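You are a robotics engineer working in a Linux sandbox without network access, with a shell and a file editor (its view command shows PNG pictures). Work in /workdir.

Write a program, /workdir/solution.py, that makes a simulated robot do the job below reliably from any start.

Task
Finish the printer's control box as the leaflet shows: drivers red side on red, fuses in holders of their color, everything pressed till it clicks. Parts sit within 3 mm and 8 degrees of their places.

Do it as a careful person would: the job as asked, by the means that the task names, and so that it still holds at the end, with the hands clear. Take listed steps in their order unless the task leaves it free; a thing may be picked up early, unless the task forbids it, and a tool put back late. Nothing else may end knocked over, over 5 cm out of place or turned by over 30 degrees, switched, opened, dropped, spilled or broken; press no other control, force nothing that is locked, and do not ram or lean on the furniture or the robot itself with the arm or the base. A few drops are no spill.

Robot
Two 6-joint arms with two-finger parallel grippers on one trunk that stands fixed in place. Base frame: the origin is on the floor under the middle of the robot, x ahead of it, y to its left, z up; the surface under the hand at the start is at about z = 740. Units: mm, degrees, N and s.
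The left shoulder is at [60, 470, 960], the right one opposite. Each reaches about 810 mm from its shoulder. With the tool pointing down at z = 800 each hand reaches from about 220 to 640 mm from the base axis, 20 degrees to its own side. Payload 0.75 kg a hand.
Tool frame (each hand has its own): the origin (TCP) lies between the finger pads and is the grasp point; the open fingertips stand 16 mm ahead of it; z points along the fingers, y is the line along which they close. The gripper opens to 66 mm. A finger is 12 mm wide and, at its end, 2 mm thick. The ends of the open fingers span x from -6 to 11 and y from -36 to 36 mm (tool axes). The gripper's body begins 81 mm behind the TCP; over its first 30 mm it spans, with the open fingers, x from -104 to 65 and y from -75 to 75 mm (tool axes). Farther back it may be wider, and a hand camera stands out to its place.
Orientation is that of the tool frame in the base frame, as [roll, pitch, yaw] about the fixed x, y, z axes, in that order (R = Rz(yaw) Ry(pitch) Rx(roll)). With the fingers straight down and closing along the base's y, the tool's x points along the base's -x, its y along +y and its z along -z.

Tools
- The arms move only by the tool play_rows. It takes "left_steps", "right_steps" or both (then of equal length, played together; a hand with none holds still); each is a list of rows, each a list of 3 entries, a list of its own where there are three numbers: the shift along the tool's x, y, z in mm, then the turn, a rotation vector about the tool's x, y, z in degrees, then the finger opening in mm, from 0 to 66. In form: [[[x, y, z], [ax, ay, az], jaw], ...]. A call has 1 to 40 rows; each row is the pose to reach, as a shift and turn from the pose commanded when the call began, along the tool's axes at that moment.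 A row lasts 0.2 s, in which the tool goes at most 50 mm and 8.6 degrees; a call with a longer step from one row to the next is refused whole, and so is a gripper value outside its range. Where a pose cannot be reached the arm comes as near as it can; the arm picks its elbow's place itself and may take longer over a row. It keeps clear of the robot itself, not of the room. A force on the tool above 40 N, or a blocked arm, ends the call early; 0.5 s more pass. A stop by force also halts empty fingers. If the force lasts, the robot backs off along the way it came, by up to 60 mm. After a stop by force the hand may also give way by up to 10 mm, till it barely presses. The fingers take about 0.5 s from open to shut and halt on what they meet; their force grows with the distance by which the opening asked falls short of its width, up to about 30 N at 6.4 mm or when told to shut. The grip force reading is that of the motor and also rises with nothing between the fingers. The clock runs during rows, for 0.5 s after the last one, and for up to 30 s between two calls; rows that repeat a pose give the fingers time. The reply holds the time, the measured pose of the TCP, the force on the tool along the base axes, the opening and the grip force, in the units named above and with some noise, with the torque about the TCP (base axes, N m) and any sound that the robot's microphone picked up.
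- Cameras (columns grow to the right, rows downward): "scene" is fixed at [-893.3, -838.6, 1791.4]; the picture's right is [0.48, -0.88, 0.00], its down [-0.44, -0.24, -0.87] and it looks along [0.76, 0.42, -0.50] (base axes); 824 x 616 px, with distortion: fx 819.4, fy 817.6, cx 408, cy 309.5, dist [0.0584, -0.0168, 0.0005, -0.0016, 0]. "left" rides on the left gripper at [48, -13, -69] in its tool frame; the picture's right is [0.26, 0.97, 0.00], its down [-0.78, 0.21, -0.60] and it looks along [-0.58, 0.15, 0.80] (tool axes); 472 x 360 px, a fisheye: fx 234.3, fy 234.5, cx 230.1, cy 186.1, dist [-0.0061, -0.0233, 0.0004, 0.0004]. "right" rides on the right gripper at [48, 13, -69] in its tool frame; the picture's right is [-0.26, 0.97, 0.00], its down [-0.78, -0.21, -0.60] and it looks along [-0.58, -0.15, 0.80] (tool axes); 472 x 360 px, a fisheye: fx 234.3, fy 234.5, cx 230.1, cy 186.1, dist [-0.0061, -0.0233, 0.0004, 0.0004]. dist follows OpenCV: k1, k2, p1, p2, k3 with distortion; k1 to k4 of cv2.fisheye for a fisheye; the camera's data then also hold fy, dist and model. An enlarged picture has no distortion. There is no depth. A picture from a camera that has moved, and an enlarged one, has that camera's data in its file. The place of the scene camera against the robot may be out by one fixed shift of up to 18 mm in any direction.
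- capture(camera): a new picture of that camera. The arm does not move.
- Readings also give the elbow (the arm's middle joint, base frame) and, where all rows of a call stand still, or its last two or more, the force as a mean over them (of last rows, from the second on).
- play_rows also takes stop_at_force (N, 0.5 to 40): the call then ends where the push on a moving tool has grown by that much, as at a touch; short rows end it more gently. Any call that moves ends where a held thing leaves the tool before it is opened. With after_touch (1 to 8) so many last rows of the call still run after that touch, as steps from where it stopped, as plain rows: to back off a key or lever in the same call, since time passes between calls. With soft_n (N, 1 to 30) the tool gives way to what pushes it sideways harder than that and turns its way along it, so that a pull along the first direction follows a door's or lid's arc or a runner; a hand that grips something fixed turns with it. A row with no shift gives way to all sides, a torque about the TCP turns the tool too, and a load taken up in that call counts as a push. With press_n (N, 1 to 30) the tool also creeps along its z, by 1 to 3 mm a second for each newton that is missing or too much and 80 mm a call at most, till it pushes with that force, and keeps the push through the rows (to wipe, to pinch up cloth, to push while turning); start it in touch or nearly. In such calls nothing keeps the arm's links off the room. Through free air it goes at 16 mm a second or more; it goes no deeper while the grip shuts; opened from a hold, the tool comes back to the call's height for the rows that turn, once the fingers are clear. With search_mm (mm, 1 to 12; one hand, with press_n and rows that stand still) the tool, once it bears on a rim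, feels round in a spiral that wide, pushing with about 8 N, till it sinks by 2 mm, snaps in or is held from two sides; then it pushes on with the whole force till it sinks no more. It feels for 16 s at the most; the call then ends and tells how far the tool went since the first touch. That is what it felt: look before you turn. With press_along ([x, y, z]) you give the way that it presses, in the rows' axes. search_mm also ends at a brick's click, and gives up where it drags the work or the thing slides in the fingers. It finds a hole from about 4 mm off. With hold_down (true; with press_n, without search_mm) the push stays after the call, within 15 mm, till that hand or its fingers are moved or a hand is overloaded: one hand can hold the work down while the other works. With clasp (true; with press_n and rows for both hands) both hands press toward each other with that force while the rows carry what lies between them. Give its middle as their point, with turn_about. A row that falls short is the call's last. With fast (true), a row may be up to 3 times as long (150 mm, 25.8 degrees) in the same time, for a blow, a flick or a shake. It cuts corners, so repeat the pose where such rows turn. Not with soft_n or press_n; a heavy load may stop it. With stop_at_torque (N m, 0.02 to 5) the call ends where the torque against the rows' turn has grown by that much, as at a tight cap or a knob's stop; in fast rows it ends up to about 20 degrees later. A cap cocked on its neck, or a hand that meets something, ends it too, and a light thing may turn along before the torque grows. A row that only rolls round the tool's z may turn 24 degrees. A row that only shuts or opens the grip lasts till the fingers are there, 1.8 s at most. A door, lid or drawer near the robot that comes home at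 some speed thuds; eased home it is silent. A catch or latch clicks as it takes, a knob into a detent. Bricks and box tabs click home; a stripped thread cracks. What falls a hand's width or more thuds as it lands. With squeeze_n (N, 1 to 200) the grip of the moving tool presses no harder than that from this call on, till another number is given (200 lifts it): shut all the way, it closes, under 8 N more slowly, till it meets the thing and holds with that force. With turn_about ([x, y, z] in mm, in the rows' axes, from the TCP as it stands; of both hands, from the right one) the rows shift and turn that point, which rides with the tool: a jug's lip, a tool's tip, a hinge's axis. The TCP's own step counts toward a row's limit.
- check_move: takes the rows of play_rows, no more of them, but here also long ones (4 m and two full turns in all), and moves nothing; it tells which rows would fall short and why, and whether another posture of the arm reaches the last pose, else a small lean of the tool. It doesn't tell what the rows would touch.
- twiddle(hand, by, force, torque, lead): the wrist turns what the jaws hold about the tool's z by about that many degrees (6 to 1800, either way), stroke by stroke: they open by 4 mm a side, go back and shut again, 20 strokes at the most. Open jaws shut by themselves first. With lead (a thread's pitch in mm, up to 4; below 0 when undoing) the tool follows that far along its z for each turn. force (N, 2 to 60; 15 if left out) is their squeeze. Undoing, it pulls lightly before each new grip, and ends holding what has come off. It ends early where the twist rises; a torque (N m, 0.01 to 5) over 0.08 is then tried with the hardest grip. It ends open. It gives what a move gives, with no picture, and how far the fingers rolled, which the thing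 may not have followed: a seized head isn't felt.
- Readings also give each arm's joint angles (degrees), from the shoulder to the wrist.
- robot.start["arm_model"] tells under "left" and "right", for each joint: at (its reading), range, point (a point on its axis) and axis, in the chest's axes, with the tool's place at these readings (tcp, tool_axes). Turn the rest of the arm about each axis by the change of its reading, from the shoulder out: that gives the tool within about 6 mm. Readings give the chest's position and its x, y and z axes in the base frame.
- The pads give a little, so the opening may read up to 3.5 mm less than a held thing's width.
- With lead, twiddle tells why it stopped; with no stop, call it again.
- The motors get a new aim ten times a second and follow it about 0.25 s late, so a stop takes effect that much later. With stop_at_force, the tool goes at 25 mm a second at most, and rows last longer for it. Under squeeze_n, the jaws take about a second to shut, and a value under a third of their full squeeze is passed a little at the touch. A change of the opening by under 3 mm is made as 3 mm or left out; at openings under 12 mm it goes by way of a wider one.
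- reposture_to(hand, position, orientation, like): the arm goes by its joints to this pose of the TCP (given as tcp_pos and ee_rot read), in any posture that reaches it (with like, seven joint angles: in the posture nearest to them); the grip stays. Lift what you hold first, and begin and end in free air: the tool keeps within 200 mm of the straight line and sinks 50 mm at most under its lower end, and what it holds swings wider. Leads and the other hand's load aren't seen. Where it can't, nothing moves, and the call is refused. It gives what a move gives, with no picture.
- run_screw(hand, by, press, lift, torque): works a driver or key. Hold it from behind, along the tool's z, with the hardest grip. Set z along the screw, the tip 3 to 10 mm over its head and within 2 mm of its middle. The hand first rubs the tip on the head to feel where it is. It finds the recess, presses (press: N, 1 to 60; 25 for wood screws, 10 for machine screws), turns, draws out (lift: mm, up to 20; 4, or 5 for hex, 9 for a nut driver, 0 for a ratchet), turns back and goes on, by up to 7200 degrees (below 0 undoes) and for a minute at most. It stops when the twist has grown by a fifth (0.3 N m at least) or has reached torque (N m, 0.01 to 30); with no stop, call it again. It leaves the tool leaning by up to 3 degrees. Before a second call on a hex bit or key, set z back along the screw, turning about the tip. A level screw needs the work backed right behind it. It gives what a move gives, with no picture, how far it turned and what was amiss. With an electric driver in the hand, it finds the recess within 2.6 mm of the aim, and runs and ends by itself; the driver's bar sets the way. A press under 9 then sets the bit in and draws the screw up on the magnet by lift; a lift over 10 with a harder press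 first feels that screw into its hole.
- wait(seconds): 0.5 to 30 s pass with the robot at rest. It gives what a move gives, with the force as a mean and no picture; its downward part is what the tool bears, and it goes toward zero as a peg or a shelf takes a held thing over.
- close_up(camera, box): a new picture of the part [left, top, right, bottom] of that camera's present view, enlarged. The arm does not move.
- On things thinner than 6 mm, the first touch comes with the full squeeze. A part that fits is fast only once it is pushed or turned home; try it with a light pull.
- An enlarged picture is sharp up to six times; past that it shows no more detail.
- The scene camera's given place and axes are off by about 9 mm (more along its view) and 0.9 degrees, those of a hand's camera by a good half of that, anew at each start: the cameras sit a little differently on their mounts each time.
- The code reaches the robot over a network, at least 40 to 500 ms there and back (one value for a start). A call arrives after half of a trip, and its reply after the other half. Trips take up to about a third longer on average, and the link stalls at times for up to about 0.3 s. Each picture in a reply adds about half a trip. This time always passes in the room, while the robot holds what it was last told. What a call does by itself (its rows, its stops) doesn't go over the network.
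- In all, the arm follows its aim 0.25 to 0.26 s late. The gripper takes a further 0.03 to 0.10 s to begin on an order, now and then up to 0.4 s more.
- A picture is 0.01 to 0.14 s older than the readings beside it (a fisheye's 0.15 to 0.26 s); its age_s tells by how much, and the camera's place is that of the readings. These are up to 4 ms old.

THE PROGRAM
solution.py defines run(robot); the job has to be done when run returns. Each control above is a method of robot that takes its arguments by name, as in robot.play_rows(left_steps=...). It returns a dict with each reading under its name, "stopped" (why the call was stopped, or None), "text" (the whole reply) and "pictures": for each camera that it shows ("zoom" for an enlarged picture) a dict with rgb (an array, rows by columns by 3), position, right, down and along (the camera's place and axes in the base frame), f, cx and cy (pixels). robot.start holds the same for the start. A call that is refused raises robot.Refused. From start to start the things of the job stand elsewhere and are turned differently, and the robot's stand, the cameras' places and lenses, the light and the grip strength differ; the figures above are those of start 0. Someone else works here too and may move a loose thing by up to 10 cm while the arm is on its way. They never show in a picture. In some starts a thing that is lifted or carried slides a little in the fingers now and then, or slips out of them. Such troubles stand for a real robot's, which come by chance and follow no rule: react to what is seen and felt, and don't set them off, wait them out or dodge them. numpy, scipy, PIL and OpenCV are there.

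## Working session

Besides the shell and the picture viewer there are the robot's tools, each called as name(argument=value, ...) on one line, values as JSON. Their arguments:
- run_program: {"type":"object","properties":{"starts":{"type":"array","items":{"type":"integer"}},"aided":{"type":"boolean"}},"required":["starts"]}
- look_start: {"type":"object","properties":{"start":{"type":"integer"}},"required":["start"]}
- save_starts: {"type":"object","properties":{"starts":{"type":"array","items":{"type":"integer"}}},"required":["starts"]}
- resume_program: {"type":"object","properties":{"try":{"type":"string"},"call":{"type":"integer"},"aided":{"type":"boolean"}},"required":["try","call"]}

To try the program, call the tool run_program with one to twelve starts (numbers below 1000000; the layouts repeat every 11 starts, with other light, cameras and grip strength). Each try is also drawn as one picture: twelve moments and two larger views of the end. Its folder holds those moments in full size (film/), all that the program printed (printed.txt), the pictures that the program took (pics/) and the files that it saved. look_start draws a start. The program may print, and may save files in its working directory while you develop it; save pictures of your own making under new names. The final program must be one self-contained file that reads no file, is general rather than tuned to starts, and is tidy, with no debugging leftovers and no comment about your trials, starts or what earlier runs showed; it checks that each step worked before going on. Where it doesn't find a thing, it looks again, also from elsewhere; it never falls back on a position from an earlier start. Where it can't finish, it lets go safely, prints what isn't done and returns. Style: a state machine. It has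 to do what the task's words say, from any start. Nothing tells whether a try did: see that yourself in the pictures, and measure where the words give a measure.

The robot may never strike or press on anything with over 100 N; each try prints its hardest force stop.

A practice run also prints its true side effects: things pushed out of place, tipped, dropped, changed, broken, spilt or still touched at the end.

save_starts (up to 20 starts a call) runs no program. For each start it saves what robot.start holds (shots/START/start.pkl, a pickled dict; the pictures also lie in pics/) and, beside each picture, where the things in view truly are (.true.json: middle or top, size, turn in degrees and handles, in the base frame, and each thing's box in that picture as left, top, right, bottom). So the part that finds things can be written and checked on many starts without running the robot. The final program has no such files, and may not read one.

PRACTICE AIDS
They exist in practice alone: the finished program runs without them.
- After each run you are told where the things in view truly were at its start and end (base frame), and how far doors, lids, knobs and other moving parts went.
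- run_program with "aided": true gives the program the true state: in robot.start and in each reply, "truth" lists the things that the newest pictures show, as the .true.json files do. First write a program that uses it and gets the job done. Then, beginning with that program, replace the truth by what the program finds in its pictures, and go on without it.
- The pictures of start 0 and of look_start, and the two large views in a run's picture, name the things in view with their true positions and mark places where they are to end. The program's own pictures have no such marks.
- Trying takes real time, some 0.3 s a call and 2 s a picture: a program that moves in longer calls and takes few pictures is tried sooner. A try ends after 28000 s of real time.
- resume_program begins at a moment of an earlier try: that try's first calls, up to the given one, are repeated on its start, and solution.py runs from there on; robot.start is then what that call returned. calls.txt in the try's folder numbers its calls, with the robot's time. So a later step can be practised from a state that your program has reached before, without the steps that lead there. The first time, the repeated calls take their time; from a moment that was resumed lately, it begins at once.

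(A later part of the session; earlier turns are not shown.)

run_program(starts=[67,68,69,70,71,72,73,74,75,76,77,78])

```text
start 67: the program ran to its end; ended at 1282 s after 492 calls; force stops 0; side effects: none; picture: runs/039_start67/film.png
truly, at the start (base frame, mm): control box middle [394.0, -30.0, 784.0], turned 90.0 degrees; stepper driver middle [464.0, 196.0, 747.0], turned -76.0 degrees; stepper driver middle [473.0, 131.0, 747.0], turned 112.0 degrees; stepper driver middle [674.0, 122.0, 747.0], turned 80.0 degrees; stepper driver middle [533.0, -23.0, 747.0], turned -67.0 degrees; red fuse middle [533.0, -72.0, 743.0], turned -3.0 degrees; yellow fuse middle [295.0, 82.0, 743.0], turned -165.0 degrees; box cover middle [557.0, -237.0, 768.0], turned -174.0 degrees; menu knob middle [536.0, 97.0, 749.0], turned 33.0 degrees
truly, at the end (base frame, mm): control box middle [329.0, -108.0, 784.0], turned 92.0 degrees; stepper driver middle [308.0, -144.0, 800.0], turned 91.0 degrees; stepper driver middle [309.0, -172.0, 800.0], turned 92.0 degrees; stepper driver middle [307.0, -88.0, 800.0], turned 92.0 degrees; stepper driver middle [307.0, -116.0, 800.0], turned 92.0 degrees; red fuse middle [305.0, -62.0, 798.0], turned 89.0 degrees; box cover middle [329.0, -108.0, 808.0], turned 92.0 degrees; menu knob middle [358.0, -47.0, 828.0], turned 62.0 degrees
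The control box is finished.

start 68: the program ran to its end; ended at 1114 s after 452 calls; force stops 0; side effects: none; picture: runs/039_start68/film.png
truly, at the start (base frame, mm): control box middle [547.0, 0.0, 784.0], turned -90.0 degrees; stepper driver middle [581.0, -128.0, 747.0], turned 20.0 degrees; stepper driver middle [310.0, 141.0, 747.0], turned -142.0 degrees; stepper driver middle [361.0, 56.0, 747.0], turned -167.0 degrees; stepper driver middle [622.0, 125.0, 747.0], turned 121.0 degrees; red fuse middle [613.0, 270.0, 743.0], turned -52.0 degrees; yellow fuse middle [478.0, 201.0, 743.0], turned 172.0 degrees; box cover middle [546.0, -393.0, 768.0], turned -96.0 degrees; menu knob middle [345.0, 0.0, 749.0], turned 99.0 degrees
truly, at the end (base frame, mm): control box middle [418.0, -162.0, 784.0], turned -100.0 degrees; stepper driver middle [441.0, -159.0, 800.0], turned -100.0 degrees; stepper driver middle [446.0, -131.0, 800.0], turned -100.0 degrees; stepper driver middle [451.0, -103.0, 800.0], turned -99.0 degrees; red fuse middle [431.0, -212.0, 798.0], turned 79.0 degrees; yellow fuse middle [427.0, -233.0, 798.0], turned 82.0 degrees; box cover middle [418.0, -162.0, 808.0], turned -100.0 degrees; menu knob middle [377.0, -215.0, 828.0], turned 86.0 degrees
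pick: the driver is not where it was
hand_over: the driver can't be handed over as it is held
hand_over: the driver can't be handed over as it is held
The control box is finished.

start 69: the program ran to its end; ended at 1218 s after 469 calls; force stops 0; side effects: none; picture: runs/039_start69/film.png
truly, at the start (base frame, mm): control box middle [531.0, -99.0, 784.0], turned 75.0 degrees; stepper driver middle [401.0, 172.0, 747.0], turned -53.0 degrees; stepper driver middle [379.0, -76.0, 747.0], turned -139.0 degrees; stepper driver middle [336.0, 53.0, 747.0], turned 111.0 degrees; stepper driver middle [417.0, 50.0, 747.0], turned 153.0 degrees; red fuse middle [580.0, -232.0, 743.0], turned 111.0 degrees; yellow fuse middle [421.0, 105.0, 743.0], turned 110.0 degrees; box cover middle [530.0, -371.0, 768.0], turned -25.0 degrees; menu knob middle [371.0, -156.0, 749.0], turned 95.0 degrees; fuse rack middle [647.0, 105.0, 746.0], turned -90.0 degrees
truly, at the end (base frame, mm): control box middle [369.0, -142.0, 784.0], turned 82.0 degrees; stepper driver middle [342.0, -174.0, 800.0], turned 82.0 degrees; stepper driver middle [350.0, -118.0, 800.0], turned 82.0 degrees; stepper driver middle [339.0, -202.0, 800.0], turned 83.0 degrees; stepper driver middle [346.0, -146.0, 800.0], turned 83.0 degrees; yellow fuse middle [355.0, -71.0, 798.0], turned -99.0 degrees; box cover middle [369.0, -142.0, 808.0], turned 82.0 degrees; menu knob middle [407.0, -87.0, 828.0], turned 112.0 degrees
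pick: the knob is not where it was
The control box is finished.

start 70: the program ran to its end; ended at 1257 s after 479 calls; force stops 0; side effects: none; picture: runs/039_start70/film.png
truly, at the start (base frame, mm): control box middle [555.0, -6.0, 784.0], turned -7.0 degrees; stepper driver middle [585.0, 391.0, 747.0], turned 8.0 degrees; stepper driver middle [470.0, 272.0, 747.0], turned 56.0 degrees; stepper driver middle [392.0, 126.0, 747.0], turned -59.0 degrees; stepper driver middle [453.0, 121.0, 747.0], turned 126.0 degrees; red fuse middle [492.0, 318.0, 743.0], turned -119.0 degrees; yellow fuse middle [581.0, 220.0, 743.0], turned 45.0 degrees; box cover middle [553.0, -211.0, 768.0], turned -102.0 degrees; menu knob middle [408.0, -91.0, 749.0], turned 123.0 degrees; fuse rack middle [647.0, 255.0, 746.0], turned -90.0 degrees
truly, at the end (base frame, mm): control box middle [391.0, -150.0, 784.0], turned -5.0 degrees; stepper driver middle [358.0, -125.0, 800.0], turned -5.0 degrees; stepper driver middle [414.0, -130.0, 800.0], turned -4.0 degrees; stepper driver middle [330.0, -123.0, 800.0], turned -6.0 degrees; red fuse middle [440.0, -133.0, 798.0], turned 175.0 degrees; yellow fuse middle [462.0, -135.0, 798.0], turned 173.0 degrees; box cover middle [391.0, -150.0, 808.0], turned -5.0 degrees; menu knob middle [448.0, -187.0, 828.0], turned 154.0 degrees
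pick: the cover is not where it was
The control box is finished.

start 71: the program ran to its end; ended at 1392 s after 554 calls; force stops 0; side effects: none; picture: runs/039_start71/film.png
truly, at the start (base frame, mm): control box middle [477.0, 75.0, 784.0], turned -99.0 degrees; stepper driver middle [628.0, 420.0, 747.0], turned 148.0 degrees; stepper driver middle [587.0, 378.0, 747.0], turned 83.0 degrees; stepper driver middle [388.0, 380.0, 747.0], turned -20.0 degrees; stepper driver middle [612.0, 127.0, 747.0], turned 103.0 degrees; red fuse middle [631.0, 56.0, 743.0], turned 109.0 degrees; yellow fuse middle [616.0, 258.0, 743.0], turned -94.0 degrees; box cover middle [525.0, -168.0, 768.0], turned -77.0 degrees; menu knob middle [280.0, -39.0, 749.0], turned -115.0 degrees; fuse rack middle [647.0, 305.0, 746.0], turned -90.0 degrees
truly, at the end (base frame, mm): control box middle [395.0, -152.0, 784.0], turned -100.0 degrees; stepper driver middle [418.0, -149.0, 800.0], turned -99.0 degrees; stepper driver middle [422.0, -121.0, 800.0], turned -100.0 degrees; stepper driver middle [427.0, -94.0, 800.0], turned -100.0 degrees; stepper driver middle [413.0, -177.0, 800.0], turned -99.0 degrees; red fuse middle [408.0, -202.0, 798.0], turned 80.0 degrees; yellow fuse middle [404.0, -224.0, 798.0], turned 82.0 degrees; box cover middle [395.0, -152.0, 808.0], turned -100.0 degrees; menu knob middle [354.0, -206.0, 828.0], turned -152.0 degrees; fuse rack middle [647.0, 305.0, 746.0], turned -89.0 degrees
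pick: the driver is not where it was
hand_over: the driver can't be handed over as it is held
hand_over: the driver can't be handed over as it is held
offer: the right hand has lost the red fuse
The control box is finished.

start 72: the program ran to its end; ended at 1145 s after 441 calls; force stops 0; side effects: none; picture: runs/039_start72/film.png
truly, at the start (base frame, mm): control box middle [391.0, -71.0, 784.0], turned -34.0 degrees; stepper driver middle [512.0, 93.0, 747.0], turned 105.0 degrees; stepper driver middle [464.0, 201.0, 747.0], turned 63.0 degrees; stepper driver middle [551.0, 108.0, 747.0], turned -177.0 degrees; stepper driver middle [554.0, 178.0, 747.0], turned -151.0 degrees; red fuse middle [562.0, 30.0, 743.0], turned -40.0 degrees; yellow fuse middle [465.0, 78.0, 743.0], turned -103.0 degrees; box cover middle [647.0, -108.0, 768.0], turned 99.0 degrees; menu knob middle [448.0, -246.0, 749.0], turned 59.0 degrees
truly, at the end (base frame, mm): control box middle [391.0, -71.0, 784.0], turned -34.0 degrees; stepper driver middle [398.0, -49.0, 800.0], turned -35.0 degrees; stepper driver middle [352.0, -18.0, 800.0], turned -35.0 degrees; stepper driver middle [421.0, -65.0, 800.0], turned -36.0 degrees; stepper driver middle [375.0, -33.0, 800.0], turned -35.0 degrees; red fuse middle [442.0, -80.0, 798.0], turned 145.0 degrees; yellow fuse middle [460.0, -93.0, 798.0], turned 144.0 degrees; box cover middle [391.0, -71.0, 808.0], turned -35.0 degrees; menu knob middle [423.0, -131.0, 828.0], turned 91.0 degrees
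The control box is finished.

start 73: the program ran to its end; ended at 1322 s after 551 calls; force stops 0; side effects: none; picture: runs/039_start73/film.png
truly, at the start (base frame, mm): control box middle [596.0, 125.0, 784.0], turned 160.0 degrees; stepper driver middle [524.0, -8.0, 747.0], turned -109.0 degrees; stepper driver middle [401.0, 171.0, 747.0], turned -122.0 degrees; stepper driver middle [524.0, 338.0, 747.0], turned 165.0 degrees; stepper driver middle [627.0, 328.0, 747.0], turned -164.0 degrees; red fuse middle [670.0, 422.0, 743.0], turned 114.0 degrees; yellow fuse middle [564.0, 290.0, 743.0], turned -96.0 degrees; box cover middle [599.0, -141.0, 768.0], turned 4.0 degrees; menu knob middle [472.0, -72.0, 749.0], turned 0.0 degrees
truly, at the end (base frame, mm): control box middle [449.0, 224.0, 784.0], turned 159.0 degrees; stepper driver middle [474.0, 191.0, 800.0], turned 159.0 degrees; stepper driver middle [500.0, 181.0, 800.0], turned 159.0 degrees; stepper driver middle [448.0, 201.0, 800.0], turned 158.0 degrees; stepper driver middle [422.0, 211.0, 800.0], turned 158.0 degrees; red fuse middle [398.0, 221.0, 798.0], turned 159.0 degrees; yellow fuse middle [377.0, 229.0, 798.0], turned 162.0 degrees; box cover middle [449.0, 224.0, 808.0], turned 159.0 degrees; menu knob middle [405.0, 275.0, 828.0], turned 13.0 degrees
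The control box is finished.

start 74: the program ran to its end; ended at 1238 s after 484 calls; force stops 0; side effects: none; picture: runs/039_start74/film.png
truly, at the start (base frame, mm): control box middle [538.0, 22.0, 784.0], turned 7.0 degrees; stepper driver middle [444.0, 215.0, 747.0], turned 54.0 degrees; stepper driver middle [531.0, 205.0, 747.0], turned 87.0 degrees; stepper driver middle [344.0, 87.0, 747.0], turned -130.0 degrees; stepper driver middle [544.0, 155.0, 747.0], turned -30.0 degrees; red fuse middle [637.0, 197.0, 743.0], turned -52.0 degrees; yellow fuse middle [493.0, 140.0, 743.0], turned 21.0 degrees; box cover middle [510.0, -222.0, 768.0], turned -103.0 degrees; menu knob middle [326.0, -43.0, 749.0], turned -67.0 degrees; fuse rack middle [647.0, 305.0, 746.0], turned -90.0 degrees
truly, at the end (base frame, mm): control box middle [385.0, -149.0, 784.0], turned 3.0 degrees; stepper driver middle [405.0, -125.0, 800.0], turned 3.0 degrees; stepper driver middle [377.0, -127.0, 800.0], turned 3.0 degrees; stepper driver middle [349.0, -129.0, 800.0], turned 3.0 degrees; stepper driver middle [321.0, -130.0, 800.0], turned 3.0 degrees; red fuse middle [431.0, -124.0, 798.0], turned -178.0 degrees; yellow fuse middle [453.0, -122.0, 798.0], turned -179.0 degrees; box cover middle [385.0, -149.0, 808.0], turned 3.0 degrees; menu knob middle [447.0, -176.0, 828.0], turned -92.0 degrees; fuse rack middle [647.0, 305.0, 746.0], turned -90.0 degrees
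hand_over: the right hand closed to 10.0 mm, not 5.9 mm
The control box is finished.

start 75: the program ran to its end; ended at 1191 s after 491 calls; force stops 0; side effects: none; picture: runs/039_start75/film.png
truly, at the start (base frame, mm): control box middle [568.0, -65.0, 784.0], turned -53.0 degrees; stepper driver middle [554.0, 107.0, 747.0], turned -141.0 degrees; stepper driver middle [312.0, 98.0, 747.0], turned -93.0 degrees; stepper driver middle [538.0, 211.0, 747.0], turned 18.0 degrees; stepper driver middle [615.0, 234.0, 747.0], turned -65.0 degrees; red fuse middle [426.0, 42.0, 743.0], turned 123.0 degrees; yellow fuse middle [479.0, 143.0, 743.0], turned -136.0 degrees; box cover middle [581.0, -317.0, 768.0], turned -106.0 degrees; menu knob middle [403.0, -240.0, 749.0], turned 122.0 degrees; fuse rack middle [647.0, 155.0, 746.0], turned -90.0 degrees
truly, at the end (base frame, mm): control box middle [463.0, -151.0, 784.0], turned -55.0 degrees; stepper driver middle [493.0, -156.0, 800.0], turned -56.0 degrees; stepper driver middle [461.0, -110.0, 800.0], turned -55.0 degrees; stepper driver middle [477.0, -133.0, 800.0], turned -54.0 degrees; yellow fuse middle [520.0, -195.0, 798.0], turned 123.0 degrees; box cover middle [463.0, -151.0, 808.0], turned -55.0 degrees; menu knob middle [472.0, -218.0, 828.0], turned 100.0 degrees
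pick: the driver is not where it was
hand_over: the driver can't be handed over as it is held
hand_over: the driver can't be handed over as it is held
The control box is finished.

start 76: the program ran to its end; ended at 1093 s after 441 calls; force stops 2, the hardest at 48 N; side effects: none; picture: runs/039_start76/film.png
truly, at the start (base frame, mm): control box middle [631.0, -68.0, 784.0], turned 17.0 degrees; stepper driver middle [329.0, -42.0, 747.0], turned -98.0 degrees; stepper driver middle [325.0, -95.0, 747.0], turned -15.0 degrees; stepper driver middle [483.0, 88.0, 747.0], turned 104.0 degrees; stepper driver middle [533.0, 131.0, 747.0], turned 84.0 degrees; red fuse middle [510.0, 172.0, 743.0], turned -149.0 degrees; yellow fuse middle [419.0, 162.0, 743.0], turned -81.0 degrees; box cover middle [540.0, -425.0, 768.0], turned -154.0 degrees; menu knob middle [496.0, -257.0, 749.0], turned -147.0 degrees
truly, at the end (base frame, mm): control box middle [455.0, -248.0, 784.0], turned 15.0 degrees; stepper driver middle [389.0, -243.0, 800.0], turned 15.0 degrees; stepper driver middle [443.0, -229.0, 800.0], turned 15.0 degrees; red fuse middle [495.0, -215.0, 798.0], turned -165.0 degrees; yellow fuse middle [516.0, -209.0, 798.0], turned -166.0 degrees; box cover middle [455.0, -248.0, 808.0], turned 15.0 degrees; menu knob middle [521.0, -262.0, 828.0], turned -159.0 degrees
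set_down: the right hand stopped: stopped in row 9 (right hand): the force on the tool passed its limit at 48 N (the readings are from after the stop); the commanded pose is now the measured one
set_down: the right hand stopped: stopped in row 7 (right hand): the force on the tool passed its limit at 43 N (the readings are from after the stop); the commanded pose is now the measured one
pick: the cover is not where it was
The control box is finished.

start 77: the program ran to its end; ended at 1179 s after 451 calls; force stops 0; side effects: none; picture: runs/039_start77/film.png
truly, at the start (base frame, mm): control box middle [620.0, -102.0, 784.0], turned 90.0 degrees; stepper driver middle [300.0, 68.0, 747.0], turned -118.0 degrees; stepper driver middle [480.0, 91.0, 747.0], turned 145.0 degrees; stepper driver middle [496.0, -108.0, 747.0], turned 156.0 degrees; stepper driver middle [422.0, -118.0, 747.0], turned -45.0 degrees; red fuse middle [593.0, 170.0, 743.0], turned -141.0 degrees; yellow fuse middle [495.0, 133.0, 743.0], turned -180.0 degrees; box cover middle [550.0, -367.0, 768.0], turned 28.0 degrees; menu knob middle [428.0, -229.0, 749.0], turned -43.0 degrees; fuse rack middle [647.0, 105.0, 746.0], turned -90.0 degrees
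truly, at the end (base frame, mm): control box middle [423.0, -194.0, 784.0], turned 87.0 degrees; stepper driver middle [398.0, -256.0, 800.0], turned 87.0 degrees; stepper driver middle [399.0, -228.0, 800.0], turned 87.0 degrees; red fuse middle [403.0, -146.0, 798.0], turned 88.0 degrees; yellow fuse middle [404.0, -124.0, 798.0], turned 87.0 degrees; box cover middle [423.0, -194.0, 808.0], turned 87.0 degrees; menu knob middle [457.0, -135.0, 828.0], turned -22.0 degrees
The control box is finished.

start 78: the program ran to its end; ended at 1300 s after 554 calls; force stops 0; side effects: none; picture: runs/039_start78/film.png
truly, at the start (base frame, mm): control box middle [394.0, -30.0, 784.0], turned 90.0 degrees; stepper driver middle [464.0, 196.0, 747.0], turned -76.0 degrees; stepper driver middle [473.0, 131.0, 747.0], turned 112.0 degrees; stepper driver middle [674.0, 122.0, 747.0], turned 80.0 degrees; stepper driver middle [533.0, -23.0, 747.0], turned -67.0 degrees; red fuse middle [533.0, -72.0, 743.0], turned -3.0 degrees; yellow fuse middle [295.0, 82.0, 743.0], turned -165.0 degrees; box cover middle [557.0, -237.0, 768.0], turned -174.0 degrees; menu knob middle [536.0, 97.0, 749.0], turned 33.0 degrees; fuse rack middle [647.0, 205.0, 746.0], turned -90.0 degrees
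truly, at the end (base frame, mm): control box middle [326.0, -111.0, 784.0], turned 90.0 degrees; stepper driver middle [304.0, -146.0, 800.0], turned 91.0 degrees; stepper driver middle [305.0, -174.0, 800.0], turned 92.0 degrees; stepper driver middle [304.0, -90.0, 800.0], turned 91.0 degrees; stepper driver middle [304.0, -118.0, 800.0], turned 91.0 degrees; red fuse middle [304.0, -64.0, 798.0], turned 90.0 degrees; box cover middle [326.0, -111.0, 808.0], turned 90.0 degrees; menu knob middle [357.0, -51.0, 828.0], turned 21.0 degrees
hand_over: the yellow fuse can't be handed over as it is held
hand_over: the yellow fuse can't be handed over as it is held
The control box is finished.
```

```bash
cd /workdir && cat dev/sum.sh; ls runs/039_start76 runs/039_start76/film; dev/sum.sh 039 2>&1 | cut -c1-220 | head -70
```

```text
#!/bin/bash
# dev/sum.sh RUN : one line per start: states' milestones and troubles
for d in /workdir/runs/$1_start*; do echo "== $(basename $d): $(grep -E "heard (pop|[^s])|^!!|^RELEASE|^END|Error" $d/log.txt | cut -c1-90 | sed 's/ t[0-9]* real.*//; s/ {.*//; s/^ *//; s/RELEASE c/R/; s/the //g' | tr '\n' ';')"; done
runs/039_start76:
calls.txt
film
film.png
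pics
printed.txt
solution.py

runs/039_start76/film:
00_0s.png
01_47s.png
02_75s.png
03_121s.png
04_184s.png
05_262s.png
06_330s.png
07_469s.png
08_652s.png
09_862s.png
10_958s.png
11_1093s.png
grep: /workdir/runs/039_start67/log.txt: No such file or directory
== 039_start67: 
grep: /workdir/runs/039_start68/log.txt: No such file or directory
== 039_start68: 
grep: /workdir/runs/039_start69/log.txt: No such file or directory
== 039_start69: 
grep: /workdir/runs/039_start70/log.txt: No such file or directory
== 039_start70: 
grep: /workdir/runs/039_start71/log.txt: No such file or directory
== 039_start71: 
grep: /workdir/runs/039_start72/log.txt: No such file or directory
== 039_start72: 
grep: /workdir/runs/039_start73/log.txt: No such file or directory
== 039_start73: 
grep: /workdir/runs/039_start74/log.txt: No such file or directory
== 039_start74: 
grep: /workdir/runs/039_start75/log.txt: No such file or directory
== 039_start75: 
grep: /workdir/runs/039_start76/log.txt: No such file or directory
== 039_start76: 
grep: /workdir/runs/039_start77/log.txt: No such file or directory
== 039_start77: 
grep: /workdir/runs/039_start78/log.txt: No such file or directory
== 039_start78: 
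```

View /workdir/runs/039_start76/film.png

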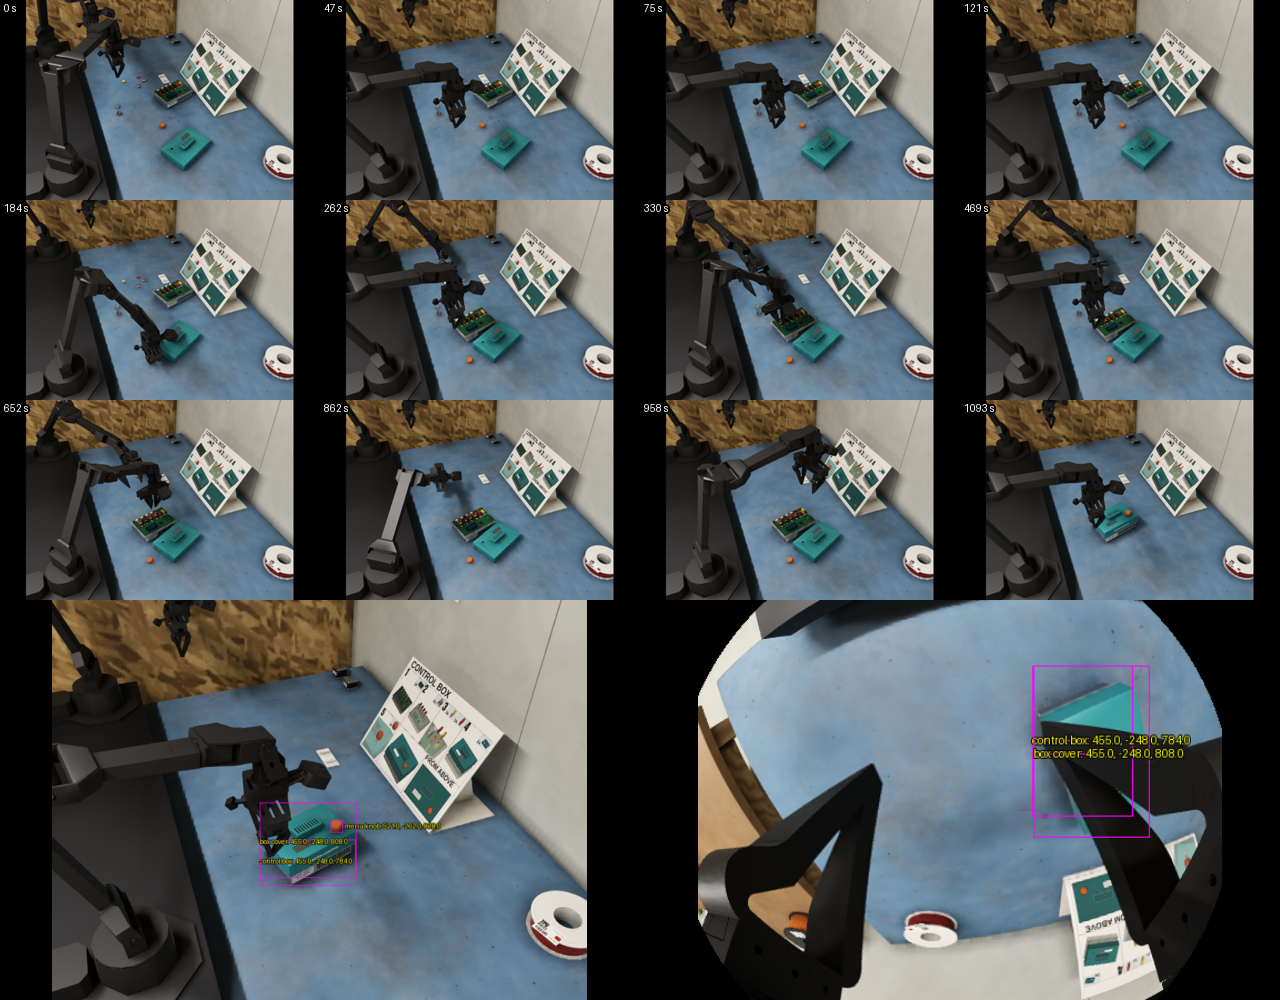

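```bash
cd /workdir && head -5 runs/039_start76/calls.txt | cut -c1-250; grep -n -i "stop\|force" runs/039_start76/calls.txt | cut -c1-200 | head -20; cat runs/039_start76/printed.txt | cut -c1-200; ls runs/039_start76/pics | wc -l; ls runs/039_start76/pics | head -5
```

```text
1 0.8 s reposture_to
2 1.6 s reposture_to
3 4.8 s play_rows
4 8.3 s play_rows
5 8.4 s capture
set_down: the right hand stopped: stopped in row 9 (right hand): the force on the tool passed its limit at 48 N (the readings are from after the stop); the commanded pose is now the measured one
set_down: the right hand stopped: stopped in row 7 (right hand): the force on the tool passed its limit at 43 N (the readings are from after the stop); the commanded pose is now the measured one
pick: the cover is not where it was
The control box is finished.
288
000_left.json
000_left.png
000_right.json
000_right.png
000_scene.json
```

```bash
cd /workdir && wc -l src/* && cat src/g_job.py
```

```text
      0 src/__pycache__
     78 src/a_geometry.py
    223 src/b_shapes.py
    290 src/c_vision.py
    301 src/d_arm.py
    171 src/e_bench.py
    320 src/f_plan.py
    593 src/g_job.py
   1976 totalwc: src/__pycache__: Is a directory
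```

```bash
cd /workdir && cat src/g_job.py
```

```text
# ---------------------------------------------------------------------------------------------
# The job, as a state machine: each state is a method that does one step and names the next
# ---------------------------------------------------------------------------------------------

SEEN = 0.44         # the least agreement at which a model counts as found in a picture
LOOSE = (3, 3, 3, 5, 5, 5)                  # how far a fit may stray, along and about each axis
FLAT = (1.5, 1.5, 0.1, 0.05, 0.05, 0.7)     # the same for a thing that can only slide
UPRIGHT = (0.1, 0.1, 3, 0.5, 0.5, 0.3)      # and for one that can only rise
TROUBLES_A_STEP = 15                        # after which a step is given up
TABLE_GRID = lattice(np.arange(185, 740, 2.5), np.arange(-620, 620, 2.5), [0]).reshape(496, -1, 3)
DECK_GRID = lattice(np.arange(-96, 96, 1.5), np.arange(-66, 66, 1.5), [0]).reshape(88, -1, 3)
TUMBLED = [turn(*vector) for vector in Rotation.random(900, 0).as_rotvec(degrees=True)]
LOOKOUTS = [(480, 60, 15), (290, 60, 0), (300, 330, 0), (520, 330, 15)]    # x, y to the arm's side, tilt


class Job:
    def __init__(self, robot):
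        self.link = Link(robot)
        self.hands = Hand(self.link, "left"), Hand(self.link, "right")
        self.bench = Bench()
        self.planner = Planner(self.bench, self.hands)
        self.calibrated = False
        self.clue = None        # where a thing was last seen that is now missed
        self.grasp = None       # the grasp under way
        self.slide = None       # by how much the box is to be slid
        self.discord = 0 * UP   # by how much the fitter and the helper differ on where the box is
        self.seat = None        # where on the box the part in the fitter's hand belongs
        self.standing = False   # whether it stood there already when it was gripped
        self.troubles = 0       # since the last step was done; each new grasp counts as half of one
        self.retries = 0        # with the same part in hand
        self.skipped = []

    def run(self):
        state = self.wake
        while state:
            state = self.advance(state)
        undone = [kind.name for kind, _ in self.skipped + self.bench.steps]
        print(f"Not fitted: {', '.join(undone)}." if undone else "The control box is finished.")

    def advance(self, state):
        try:
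            return state()
        except Trouble as trouble:
            print(f"{state.__name__}: {trouble}")
            self.troubles += 1
            self.planner.unrest = 0.1 + 0.4 * self.troubles
            if self.troubles < 2 * TROUBLES_A_STEP:
                return self.recover
            return self.finish if self.troubles < 2 * TROUBLES_A_STEP + 5 else None

    # Moving about

    @property
    def holder(self):
        """The hand that carries something."""
        return next((hand for hand in (self.planner.fitter, self.planner.helper) if hand.load), None)

    def go(self, hand, goal, jaw=None):
        if goal is None:
            raise Trouble(f"no place for the {hand.side} hand")
        hand.play(self.planner.route(hand, goal), jaw, rest=3)
        hand.settle()

    def park(self, hand):
        if length(hand.pose[:3, 3] - hand.home[:3, 3]) > 40:
            self.go(hand, hand.home, None if hand.load else 66)

    def go_alone(self, hand, goal, jaw=None):
        self.park(self.planner.other(hand))
        self.go(hand, goal, jaw)

    def close_on(self, grasp, goal):
        """Go in from a little way back and shut the fingers; they must meet what was expected."""
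        hand, width = grasp.hand, grasp.grip.width
        hand.line_up(backed(goal, 20), goal[:3, 2], 0.9)
        hand.glide(goal)
        short = gap(hand.pose, goal)[2]
        if short > 1:
            hand.glide(goal)
            if gap(hand.pose, goal)[2] > max(short - 0.6, 1):
                hand.relax()
        hand.grip(0)
        least, most = (0.5 * width, grasp.opening - 2) if grasp.use == "move" else (0.75 * width - 1, 1.15 * width + 2)
        if not least < hand.width < most:
            raise Trouble(f"the {hand.side} hand closed to {hand.width:.1f} mm, not {width:.1f} mm")

    def let_go(self, hand, spare=13):
        """Open the fingers clear of what they hold, and draw the hand back."""
        hand.load = None
        hand.grip(hand.width + spare)
        hand.draw(-STANDOFF * hand.pose[:3, 2])

    # Looking

    def screens(self, hand, *without):
        return self.bench.scene(*without) + [STAND, FAR_END] + self.planner.other(hand).solids(without=without)

    def missing(self):
        return self.bench.missing(*{hand.load for hand in self.hands if hand.load})

    def identify(self, view, thing, slack):
        """The best pose for a thing near its present one, at rest or leaning, and how well that agrees."""
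        shape, others = thing.shape, [] if thing.kind is BOX_KIND else self.bench.scene(thing)

        def room(pose):
            return clearance(solid_hull(shape, pose), others) if others else np.inf

        def guesses(attitudes, count):
            return [pose for guess in likely_poses(shape, view, thing.middle, slack, attitudes, count)
                    for pose in landings(shape, guess, view.eye, others)
                    if room(pose) > -4.5 and view.exposure(shape, pose) > 0.4]

        def judged(poses, spread, doubt=0.0):
            if not poses:
                return thing.pose, 0
            pose, score = recognise(shape, view, poses, spread)
            sunk = min(room(pose), clearance(solid_hull(shape, pose), [TABLE_TOP])) < -4.5
            return pose, 0 if sunk and not shape.large else score * min(2 * view.exposure(shape, pose), 1) - doubt

        if shape.large:
            spread = LOOSE if self.calibrated else np.multiply(LOOSE, (4, 4, 4, 1, 1, 1))
            pose = judged(guesses(thing.kind.attitudes, 4), spread)[0]
            return judged([pose, pose @ turn(z=180)], spread)
        found = [judged(guesses(thing.kind.attitudes, 8), LOOSE)]
        if found[0][1] < SEEN + 0.3 and room(thing.pose) < slack:
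            leaning = [pose for pose in guesses(TUMBLED, 14) if room(pose) < 3]
            found.append(judged(leaning, (3, 3, 3, 12, 12, 12), 0.04))
        pose, score = max(found, key=lambda one: one[1])
        return thing.kind.right_way(pose, [view], 0) if score > SEEN else pose, score

    def examine(self, hand, thing):
        """Take a close look at a likely place, and note the thing if it is there."""
        size = thing.shape.radius
        view = hand.close_up(thing.middle, 1.3 * size + 12, self.screens(hand))
        thing.pose, score = self.identify(view, thing, 0.4 * size + 6)
        if score > SEEN:
            self.bench.add(thing)

    def scan_table(self, hand, kinds):
        """Take an overview, and examine each patch that has the colours of something missing."""
        overview = hand.overview()
        for kind in kinds:
            shape = self.bench.assembly() if kind is BOX_KIND else kind.shape
            grid = TABLE_GRID + (0, 0, TABLE + shape.middle[2])
            known = cast(self.screens(hand), overview.eye, unit(grid - overview.eye).reshape(-1, 3))[0] < 900
            bare = cv2.dilate(known.reshape(grid.shape[:2]).astype(np.uint8), np.ones((5, 5))) == 0
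            evidence = overview.evidence(grid)[[PAINT[paint] for paint in self.bench.paints(kind)]].max(0)
            evidence *= (bare | (kind is COVER_KIND)) & (length(grid - overview.eye) < 400 + 2 * shape.radius)
            for point in peaks(evidence, grid, shape.radius, 1 if shape.large else 4 if kind is DRIVER_KIND else 2):
                if kind not in self.missing():
                    break
                thing, viewer = Thing(kind, shift(*point - shape.middle), shape), hand
                if shape.large:
                    rough = likely_poses(shape, overview, point, 0.7 * shape.radius, kind.attitudes, 1)[0]
                    thing.pose = landings(shape, rough, overview.eye, [])[0]
                    viewer, pose = next(self.lookouts_on(thing.top))
                    self.go_alone(viewer, pose, 66)
                self.examine(viewer, thing)

    def scan_box(self, hand, kinds):
        """Look for small parts that have fallen into the box or onto it."""
        box = self.bench.box
        view = self.inspect(hand, box).behind(box.shape, box.pose)
        grid = carry(box.pose, DECK_GRID + (0, 0, self.bench.deck + 7))
        for kind in kinds:
            evidence = view.evidence(grid)[[PAINT[paint] for paint in kind.paints]].max(0)
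            for point in peaks(evidence, grid, kind.shape.radius, 5):
                if kind in self.missing():
                    self.examine(hand, Thing(kind, shift(*point - kind.shape.middle), kind.shape))

    def lookouts(self, hand):
        return [shift(x, y * hand.outward, TABLE + 250) @ pointing(0, tilt) for x, y, tilt in LOOKOUTS]

    def lookouts_on(self, targets):
        """For each hand, the nearer first, a pose from which it looks down on these points."""
        span = length(np.ptp(targets, axis=0))
        for hand in sorted(self.hands, key=lambda hand: (bool(hand.load), length(targets.mean(0) - hand.shoulder))):
            yield hand, self.planner.vantage(hand, targets, (140 + span, 220 + span), (-10, 45), lambda p: 8 * p[2, 2])

    def search_plan(self, small):
        """(scan, hand, pose) for each look: where the thing was last, all over the table, then from other sides."""
        around, box = lattice((-35, 35), (-35, 35), [TABLE + 60]), self.bench.box
        if self.clue is not None:
            looks = [(self.scan_table, around + self.clue * (1, 1, 0))]
            if small and box:
                looks.insert(int(length((self.clue - box.middle)[:2]) > 100), (self.scan_box, box.top))
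            for pair in zip(*(self.lookouts_on(targets) for _, targets in looks)):
                yield from ((scan, *lookout) for (scan, _), lookout in zip(looks, pair))
        yield from ((self.scan_table, hand, pose) for hand in self.hands[::-1] for pose in self.lookouts(hand))
        for point in lattice((620, 420, 270), (0, -230, 230, -450, 450), [0]):
            yield self.scan_table, *next(self.lookouts_on(around + point))

    def inspect(self, hand, thing, slack=10):
        """Measure anew where a thing lies; it may have been moved, or have fallen over. Gives the view."""
        shape, kind = thing.shape, thing.kind
        view = hand.close_up(thing.middle, shape.radius + slack + 3, self.screens(hand, thing))
        known, swing = (levelled(thing.pose), 0.5) if kind is BOX_KIND else (thing.pose, 4)
        pose, score = follow(shape, known, view, slack, swing)
        as_expected = length(gap(known, pose)) < 6 if shape.large else self.bench.seat_under(kind, pose) is not None
        pose, score = kind.right_way(pose, [view]), score + (0.15 if as_expected else 0.03)
        if score < SEEN + 0.27 * (not shape.large):
            pose, score = max((pose, score), self.identify(view, thing, slack), key=lambda found: found[1])
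        if score < SEEN:
            self.bench.miss(thing)
            self.clue = thing.middle
            raise Trouble(f"the {kind.name} is not where it was")
        thing.pose = pose
        return view

    def measure_hold(self, hand):
        """See how the load sits in the fingers."""
        shape, pose = hand.load.shape, hand.pose @ hand.hold
        view = hand.close_up(carry(pose, shape.middle), shape.radius + 9, self.screens(hand))
        swings = [hand.pose @ turn(y=pitch) @ turn(z=yaw) @ hand.hold
                  for pitch in range(-40, 41, 10) for yaw in (0, -15, 15)]
        if shape.large:
            swings = [turn(z=yaw) @ pose for yaw in range(-36, 37, 6)]
        pose, score = follow(shape, pose, view, 6 + shape.radius / 15, 4, swings)
        if score > SEEN - 0.1:
            hand.hold = inverse(hand.pose) @ hand.load.kind.right_way(pose, [view])

    def sight_part(self, part):
        """Find the box in both hands' pictures, and then a small part in the two together."""
        box = self.bench.box
        centre = (part.pose[:3, 3] + (box.pose @ self.seat)[:3, 3]) / 2
        views = [hand.close_up(centre, 75 if part.kind is KNOB_KIND else 48, self.screens(hand, box, part))
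                 for hand in (self.planner.fitter, self.planner.helper)]
        own, other = (view.behind(part.shape, part.pose) for view in views)
        seen, seen_score = follow(box.shape, levelled(shift(*-self.discord) @ box.pose), other, 8, 0.5)
        pose, score = follow(box.shape, levelled(shift(*self.discord) @ seen), own, 6, 0.5)
        if min(score, seen_score) < SEEN - 0.12:
            raise Trouble("the box can't be made out")
        box.pose, self.discord = pose, 0.6 * (pose - seen)[:3, 3]
        views[1].move(pose @ inverse(seen))
        guesses = [shift(*aside) @ part.pose for aside in 2.5 * np.r_[np.eye(3), -np.eye(3)]]
        views = [view.behind(box.shape, box.pose) for view in views]
        pose, score = best_fit(part.shape, part.pose, guesses, views, LOOSE)
        return pose if self.link.clicked else part.kind.right_way(pose, views), score

    def sight_cover(self, cover):
        """The cover hides most of the box, so the helper alone watches both, from where it saw all of the box."""
        helper, box = self.planner.helper, self.bench.box
        view = helper.close_up((cover.middle + box.middle) / 2, 140, self.screens(helper, box, cover))
        pose, score = follow(cover.shape, cover.pose, view, 8, 2)
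        box.pose = fit(box.shape, box.pose, [view.behind(cover.shape, pose)], FLAT, (3, 2, 1.2, 1.2))[0]
        return pose, score

    def measure_seating(self, part):
        """See where a part is that is held over its seat or stands on it. Gives its shift and turn from there."""
        fitter = self.planner.fitter
        if part is fitter.load:
            part.pose = fitter.pose @ fitter.hold
        pose, score = self.sight_cover(part) if part.kind is COVER_KIND else self.sight_part(part)
        if score < SEEN - 0.15:
            raise Trouble(f"the {part.kind.name} can't be made out")
        part.pose = pose
        if part is fitter.load:
            fitter.hold = inverse(fitter.pose) @ pose
        miss = gap(self.bench.box.pose @ self.seat, pose)
        if pose[2, 2] < 0 or (abs(miss[5]) > 90 and part.kind is DRIVER_KIND):
            raise Trouble(f"the {part.kind.name} is the wrong way round")
        return miss * (1, 1, 1, 1, 1, part.kind is not KNOB_KIND)

    # States

    def wake(self):
        """Find out where the cameras sit on the hands."""
        for hand in self.hands:
            hand.settle()
        for hand in self.hands:
            for pose in self.lookouts(hand)[::-1]:
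                self.go_alone(hand, pose, 66)
                if hand.calibrate_camera():
                    break
        return self.search

    def search(self):
        """Look for what is missing, the large things first."""
< truncated lines 279-284 >
...                break
                if pose is not None and not hand.load:
                    self.go_alone(hand, pose, 66)
                    scan(hand, wanted)
        if self.bench.box and not self.calibrated:
            return self.calibrate
        if not self.bench.box or not self.parts():
            self.troubles += 3
            print(f"Not found: {', '.join(kind.name for kind in self.missing())}.")
        else:
            self.clue = None
        return self.choose

    def calibrate(self):
        """Look at the box from several sides with each hand, and learn from that how the arms err."""
        box, sightings, misfits = self.bench.box, [], []
        for hand in sorted(self.hands, key=lambda hand: length(box.middle - hand.shoulder)):
            visited, wanted = [], len(sightings) + 4

            def sameness(pose):
                return -min([length(hand.joints(pose) - q) for q in visited] + [110]) / 15

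            while len(sightings) < wanted and len(visited) < 7:
                self.go_alone(hand, self.planner.vantage(hand, box.top, (230, 400), (-10, 42), sameness), 66)
                visited.append(hand.angles)
                view = hand.close_up(box.middle, box.shape.radius + 30, self.screens(hand, box))
                pose, score = follow(box.shape, box.pose, view, 45)
                if score > SEEN - 0.05:
                    sightings.append((hand, hand.angles, inverse(hand.pose) @ pose))
                    box.pose, misfits = calibrate_arms(self.hands, sightings)
        agreed = Counter(sighting[0] for sighting, misfit in zip(sightings, misfits) if misfit < 5)
        self.calibrated = all(agreed[hand] >= 3 for hand in self.hands)
        if not self.calibrated:
            self.bench.miss(box)
            raise Trouble("the sightings of the box don't agree")
        return self.search

    def choose(self):
        """Decide how to go on."""
        bench = self.bench
        if bench.steps and self.troubles > TROUBLES_A_STEP:
            self.skipped.append(bench.steps.pop(0))
            self.troubles = 0
        self.link.popped &= bool(bench.fitted)
        if self.link.popped and bench.box:
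            return self.audit
        if not bench.steps or (self.skipped and bench.steps[0][0] in (COVER_KIND, KNOB_KIND)):
            return self.finish
        if not self.calibrated or not bench.box or not self.parts() or self.clue is not None:
            return self.search
        if self.holder is None:
            self.retries = 0
            return self.plan
        self.retries += 1
        if self.holder.load in self.parts() and self.grasp.use != "move":
            if self.holder is self.planner.fitter and self.retries <= 3:
                return self.offer
            if self.holder is self.planner.helper and self.retries <= 1:
                return self.hand_over
        return self.set_down

    def audit(self):
        """A catch was heard to let go: find the fitted part that is no longer home, if there is one."""
        bench, box = self.bench, self.bench.box
        hand, pose = next(self.lookouts_on(box.top))
        self.go_alone(hand, pose, 66)
        self.inspect(hand, box, 25)
        self.link.popped = False
        lifts = []
        for step in bench.fitted:
            (kind, seat), rest = step, bench.assembly(step)
            if bench.closed and kind not in (COVER_KIND, KNOB_KIND):
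                continue
            view = hand.close_up((box.pose @ seat)[:3, 3], kind.shape.radius + 30, self.screens(hand, box))
            pose = follow(rest, box.pose, view.behind(kind.shape, box.pose @ seat), 4, 0.5)[0]
            guesses = [pose @ seat @ shift(z=kind.snug + z) for z in (0, 2)]
            found, score = best_fit(kind.shape, pose @ seat, guesses, [view.behind(rest, pose)], UPRIGHT)
            lifts.append((gap(pose @ seat, found)[2] / kind.snug + 25 * max(SEEN - 0.05 - score, 0), step))
        lift, (kind, seat) = worst = max(lifts, key=lambda pair: pair[0])
        if lift > 0.5:
            bench.unfit(worst[1])
            bench.add(Thing(kind, box.pose @ seat @ shift(z=kind.snug), kind.shape))
            raise Trouble(f"a {kind.name} has come loose")
        return self.choose

    def parts(self):
        """The parts, lying or held, that would do for the present step."""
        things = self.bench.things + [hand.load for hand in self.hands if hand.load]
        return [thing for thing in things if thing.kind in [kind for kind, _ in self.bench.steps[:1]]]

    def plan(self):
        """Decide what to take hold of: the box if it is out of reach, what is in its way, or the next part."""
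        planner, box = self.planner, self.bench.box
        parts = [part for part in self.parts() if part.middle[2] > TABLE + BOARD_TOP] or self.parts()
        self.troubles += 0.5
        if self.grasp is None:
            planner.assign_roles()
        self.slide = planner.slide()[1] if planner.overreach(box.pose) > 30 else None
        if self.slide is None:
            self.grasp = planner.next_grasp(parts)
        elif blockers := planner.in_the_way(self.slide):
            options = [planner.grasp(hand, thing, "move") for hand in self.hands for thing in blockers]
            self.grasp = min(options, key=lambda option: option[0])[1]
        else:
            self.grasp = planner.grasp(planner.fitter, box, "pull", self.leverage)[1]
        if self.grasp is None:
            self.clue = parts[0].middle
            self.bench.miss(parts[0])
            raise Trouble(f"no way to get at the {parts[0].kind.name}")
        return self.pick

    def leverage(self, grasp):
        """A handle that is off the line through the box's middle would twist the box."""
        if grasp.use != "pull":
            return 0
        return abs(np.cross(grasp.pose[:3, 3] - grasp.thing.middle, unit(self.slide))[2]) / 6

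    def pick(self):
        """Look at the thing from close by, and grip it."""
        hand, thing, use = self.grasp.hand, self.grasp.thing, self.grasp.use

        def detour(grasp):
            way = gap(hand.pose, backed(grasp.pose, STANDOFF))
            return min(length(way[:3]) / 10 + length(way[3:]) / 8, 4)

        self.go_alone(hand, backed(self.grasp.pose, STANDOFF), self.grasp.opening)
        self.inspect(hand, thing)
        grasp = self.planner.grasp(hand, thing, use, lambda grasp: detour(grasp) + self.leverage(grasp))[1]
        if grasp is None:
            raise Trouble(f"the {thing.kind.name} can't be gripped as it lies")
        if detour(grasp) >= 4:
            self.go(hand, backed(grasp.pose, STANDOFF), grasp.opening)
        self.grasp, hand.jaw = grasp, grasp.opening
        self.close_on(grasp, grasp.pose)
        hold = inverse(hand.pose) @ grasp.pose @ grasp.hold
        hand.hold = shift(y=-carry(hold, grasp.grip.centre)[1]) @ hold
        if use == "pull":
            return self.pull
        self.bench.things.remove(thing)
        hand.load, hand.held_width = thing, hand.width
        if use != "fit" or self.bench.seat_under(thing.kind, thing.pose) is None:
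            hand.draw(35 * UP)
            self.measure_hold(hand)
        return {"fit": self.offer, "pass": self.hand_over, "move": self.set_down}[use]

    def pull(self):
        """Slide the box over the table."""
        hand, box = self.planner.fitter, self.bench.box
        hand.draw(self.slide, force=12)
        hand.relax()
        box.pose = hand.pose @ hand.hold
        self.let_go(hand, self.grasp.opening - hand.width)
        self.inspect(hand, box, 25)
        return self.choose

    def set_down(self):
        """Put the load on a free spot, from where it can be taken well."""
        hand = self.holder
        thing = hand.load
        goal = self.planner.spot(hand, () if self.slide is None else self.planner.track(self.slide))
        self.go_alone(hand, None if goal is None else shift(z=35) @ goal)
        self.measure_hold(hand)
        goal = shift(z=TABLE - carry(goal @ hand.hold, thing.shape.corners)[:, 2].min()) @ goal
        hand.line_up(shift(z=12) @ goal, -UP, 2, 2)
        hand.glide(shift(z=-1.5) @ goal, 3)
        hand.relax()
        thing.pose = hand.pose @ hand.hold
        self.bench.add(thing)
        self.let_go(hand)
        return self.choose

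    def hand_over(self):
        """The helper holds the part out, and the fitter takes it by its top."""
        fitter, helper = self.planner.fitter, self.planner.helper
        part, meeting = helper.load, self.planner.meeting(helper)
        if meeting is None:
            raise Trouble(f"the {part.kind.name} can't be handed over as it is held")
        giver, grasp = meeting
        self.go_alone(helper, giver)
        self.go(fitter, backed(helper.pose @ helper.hold @ grasp.pose, STANDOFF), grasp.opening)
        pose = helper.pose @ helper.hold
        view = fitter.close_up(carry(pose, part.shape.middle), part.shape.radius + 14, self.screens(fitter, part))
        pose, score = follow(part.shape, pose, view, 10)
        if score < SEEN - 0.1:
            raise Trouble(f"the fitter can't make out the {part.kind.name}")
        self.close_on(grasp, pose @ grasp.pose)
        hold = inverse(fitter.pose) @ pose
        fitter.load, fitter.held_width = part, fitter.width
        fitter.hold = shift(y=-carry(hold, grasp.grip.centre)[1]) @ hold
        self.let_go(helper, 10)
        self.measure_hold(fitter)
        self.retries = 0
        return self.offer if carry(fitter.hold, grasp.grip.centre)[2] < 1.5 else self.set_down

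    def offer(self):
        """Bring the part over its seat, and the helper's camera beside it."""
        planner, box = self.planner, self.bench.box
        fitter, helper, part = planner.fitter, planner.helper, planner.fitter.load
        part.pose = fitter.pose @ fitter.hold
        self.seat = self.bench.seat_under(part.kind, part.pose)
        self.standing, self.link.clicked = self.seat is not None, False
        if not self.standing:
            cost, self.seat = planner.seating(part, fitter.hold)
            if not np.isfinite(cost):
                raise Trouble(f"the {part.kind.name} can't reach its seat as it is held")
            lift = max(SHAFT_TOP + 18 - self.seat[2, 3], 85 * part.shape.large)
            self.go_alone(fitter, shift(z=lift) @ box.pose @ self.seat @ inverse(fitter.hold))
        self.go(helper, planner.watch(part, box.pose @ self.seat), 66)
        if not (self.standing and part.shape.large):
            self.inspect(helper, box, 12)
        return self.align

    def align(self):
        """Line the part up just above its seat, and lower it in; lift it again if it doesn't go."""
        fitter, box, part = self.planner.fitter, self.bench.box, self.planner.fitter.load
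        kind = part.kind
        if self.standing:
            if self.stays_in(self.measure_seating(part)):
                return self.press
            self.standing = False
        elif kind is COVER_KIND:
            self.measure_seating(part)
        for attempt in range(9):
            goal = box.pose @ shift(z=kind.entry + (3 if attempt else 11)) @ self.seat @ inverse(fitter.hold)
            fitter.line_up(goal, -UP, 0.6 * kind.play if attempt else 2.5)
            miss = self.measure_seating(part)
            off = length(miss[:2]) + np.radians(abs(miss[5])) * min(part.shape.radius, 60) * 0.5
            if off < 0.85 * kind.play and length(miss[3:5]) < 2.5 and miss[2] < kind.entry + 7 and self.enter(miss[2]):
                return self.press
        raise Trouble(f"the {kind.name} can't be lined up")

    def enter(self, height):
        """Lower the part by feel, and wiggle it if it catches on the rim. Tells whether it is in."""
        fitter, box, part = self.planner.fitter, self.bench.box, self.planner.fitter.load
        snug = part.kind.snug
        fitter.glide(shift(z=snug - 1.2 - height) @ fitter.pose, 2)
        miss = self.measure_seating(part)
        if miss[2] > snug + 1 and length(miss[:2]) < 2 * part.kind.play:
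            start, (x, y) = fitter.angles, (box.pose @ self.seat)[:3, :2].T
            floor = fitter.pose[2, 3] + snug - 0.3 - miss[2]
            for way in (-unit(miss[0] * x + miss[1] * y), x, -x, y, -y):
                fitter.push(start, 6, 1.5 * way)
                if fitter.pose[2, 3] < floor:
                    break
            fitter.relax()
            miss = self.measure_seating(part)
        return self.stays_in(miss)

    def stays_in(self, miss):
        """Leave the part where it is if it has gone in as far as its catch, or else lift it off."""
        fitter, kind = self.planner.fitter, self.planner.fitter.load.kind
        inside = self.link.clicked or (miss[2] < kind.snug + 1.2 and length(miss[:2]) < kind.play + 0.5)
        if not inside:
            fitter.draw(15 * UP)
        return inside

    def press(self):
        """Press harder and harder till it clicks."""
        fitter, part = self.planner.fitter, self.planner.fitter.load
        start = fitter.angles
        for force in (10, 16, 22, 28, 33, 38):
            fitter.push(start, force)
            if self.link.clicked:
                break
        fitter.relax()
        if not self.link.clicked and not self.standing:
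            raise Trouble(f"the {part.kind.name} did not click")
        return self.release

    def release(self):
        """Let go, and see that the part has stayed home; from then on it belongs to the box."""
        fitter, bench, part = self.planner.fitter, self.bench, self.planner.fitter.load
        part.pose = bench.box.pose @ self.seat
        bench.add(part)
        self.let_go(fitter)
        height = self.measure_seating(part)[2]
        if height > 0.55 * part.kind.snug + 1.3 * self.link.clicked:
            raise Trouble(f"the {part.kind.name} stands {height:.1f} mm above its seat")
        bench.fit(part)
        self.troubles, self.planner.unrest = 0, 0.1
        return self.choose

    def recover(self):
        """After a trouble: see what the hands still hold, get them clear, and go on from there."""
        self.link.call("wait", seconds=1.0)
        for hand in self.hands:
            if hand.slipped:
                self.clue, hand.load = carry(hand.pose @ hand.hold, hand.load.shape.middle), None
        if all(hand.load for hand in self.hands):
            self.planner.helper.load = None
        for hand in self.hands:
            if hand.load is None and hand.jaw == 0 and hand.width > 1:
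                self.let_go(hand)
            elif clearance(hand.bulk(hand.angles), self.bench.obstacles() + [TABLE_TOP]) < 12:
                hand.draw(30 * UP)
            hand.settle()
        if self.holder:
            self.measure_hold(self.holder)
        return self.choose

    def finish(self):
        """Put down what is still held, and take the hands away."""
        if self.holder:
            self.set_down()
        for hand in self.hands:
            self.park(hand)


def run(robot):
    Job(robot).run()
```

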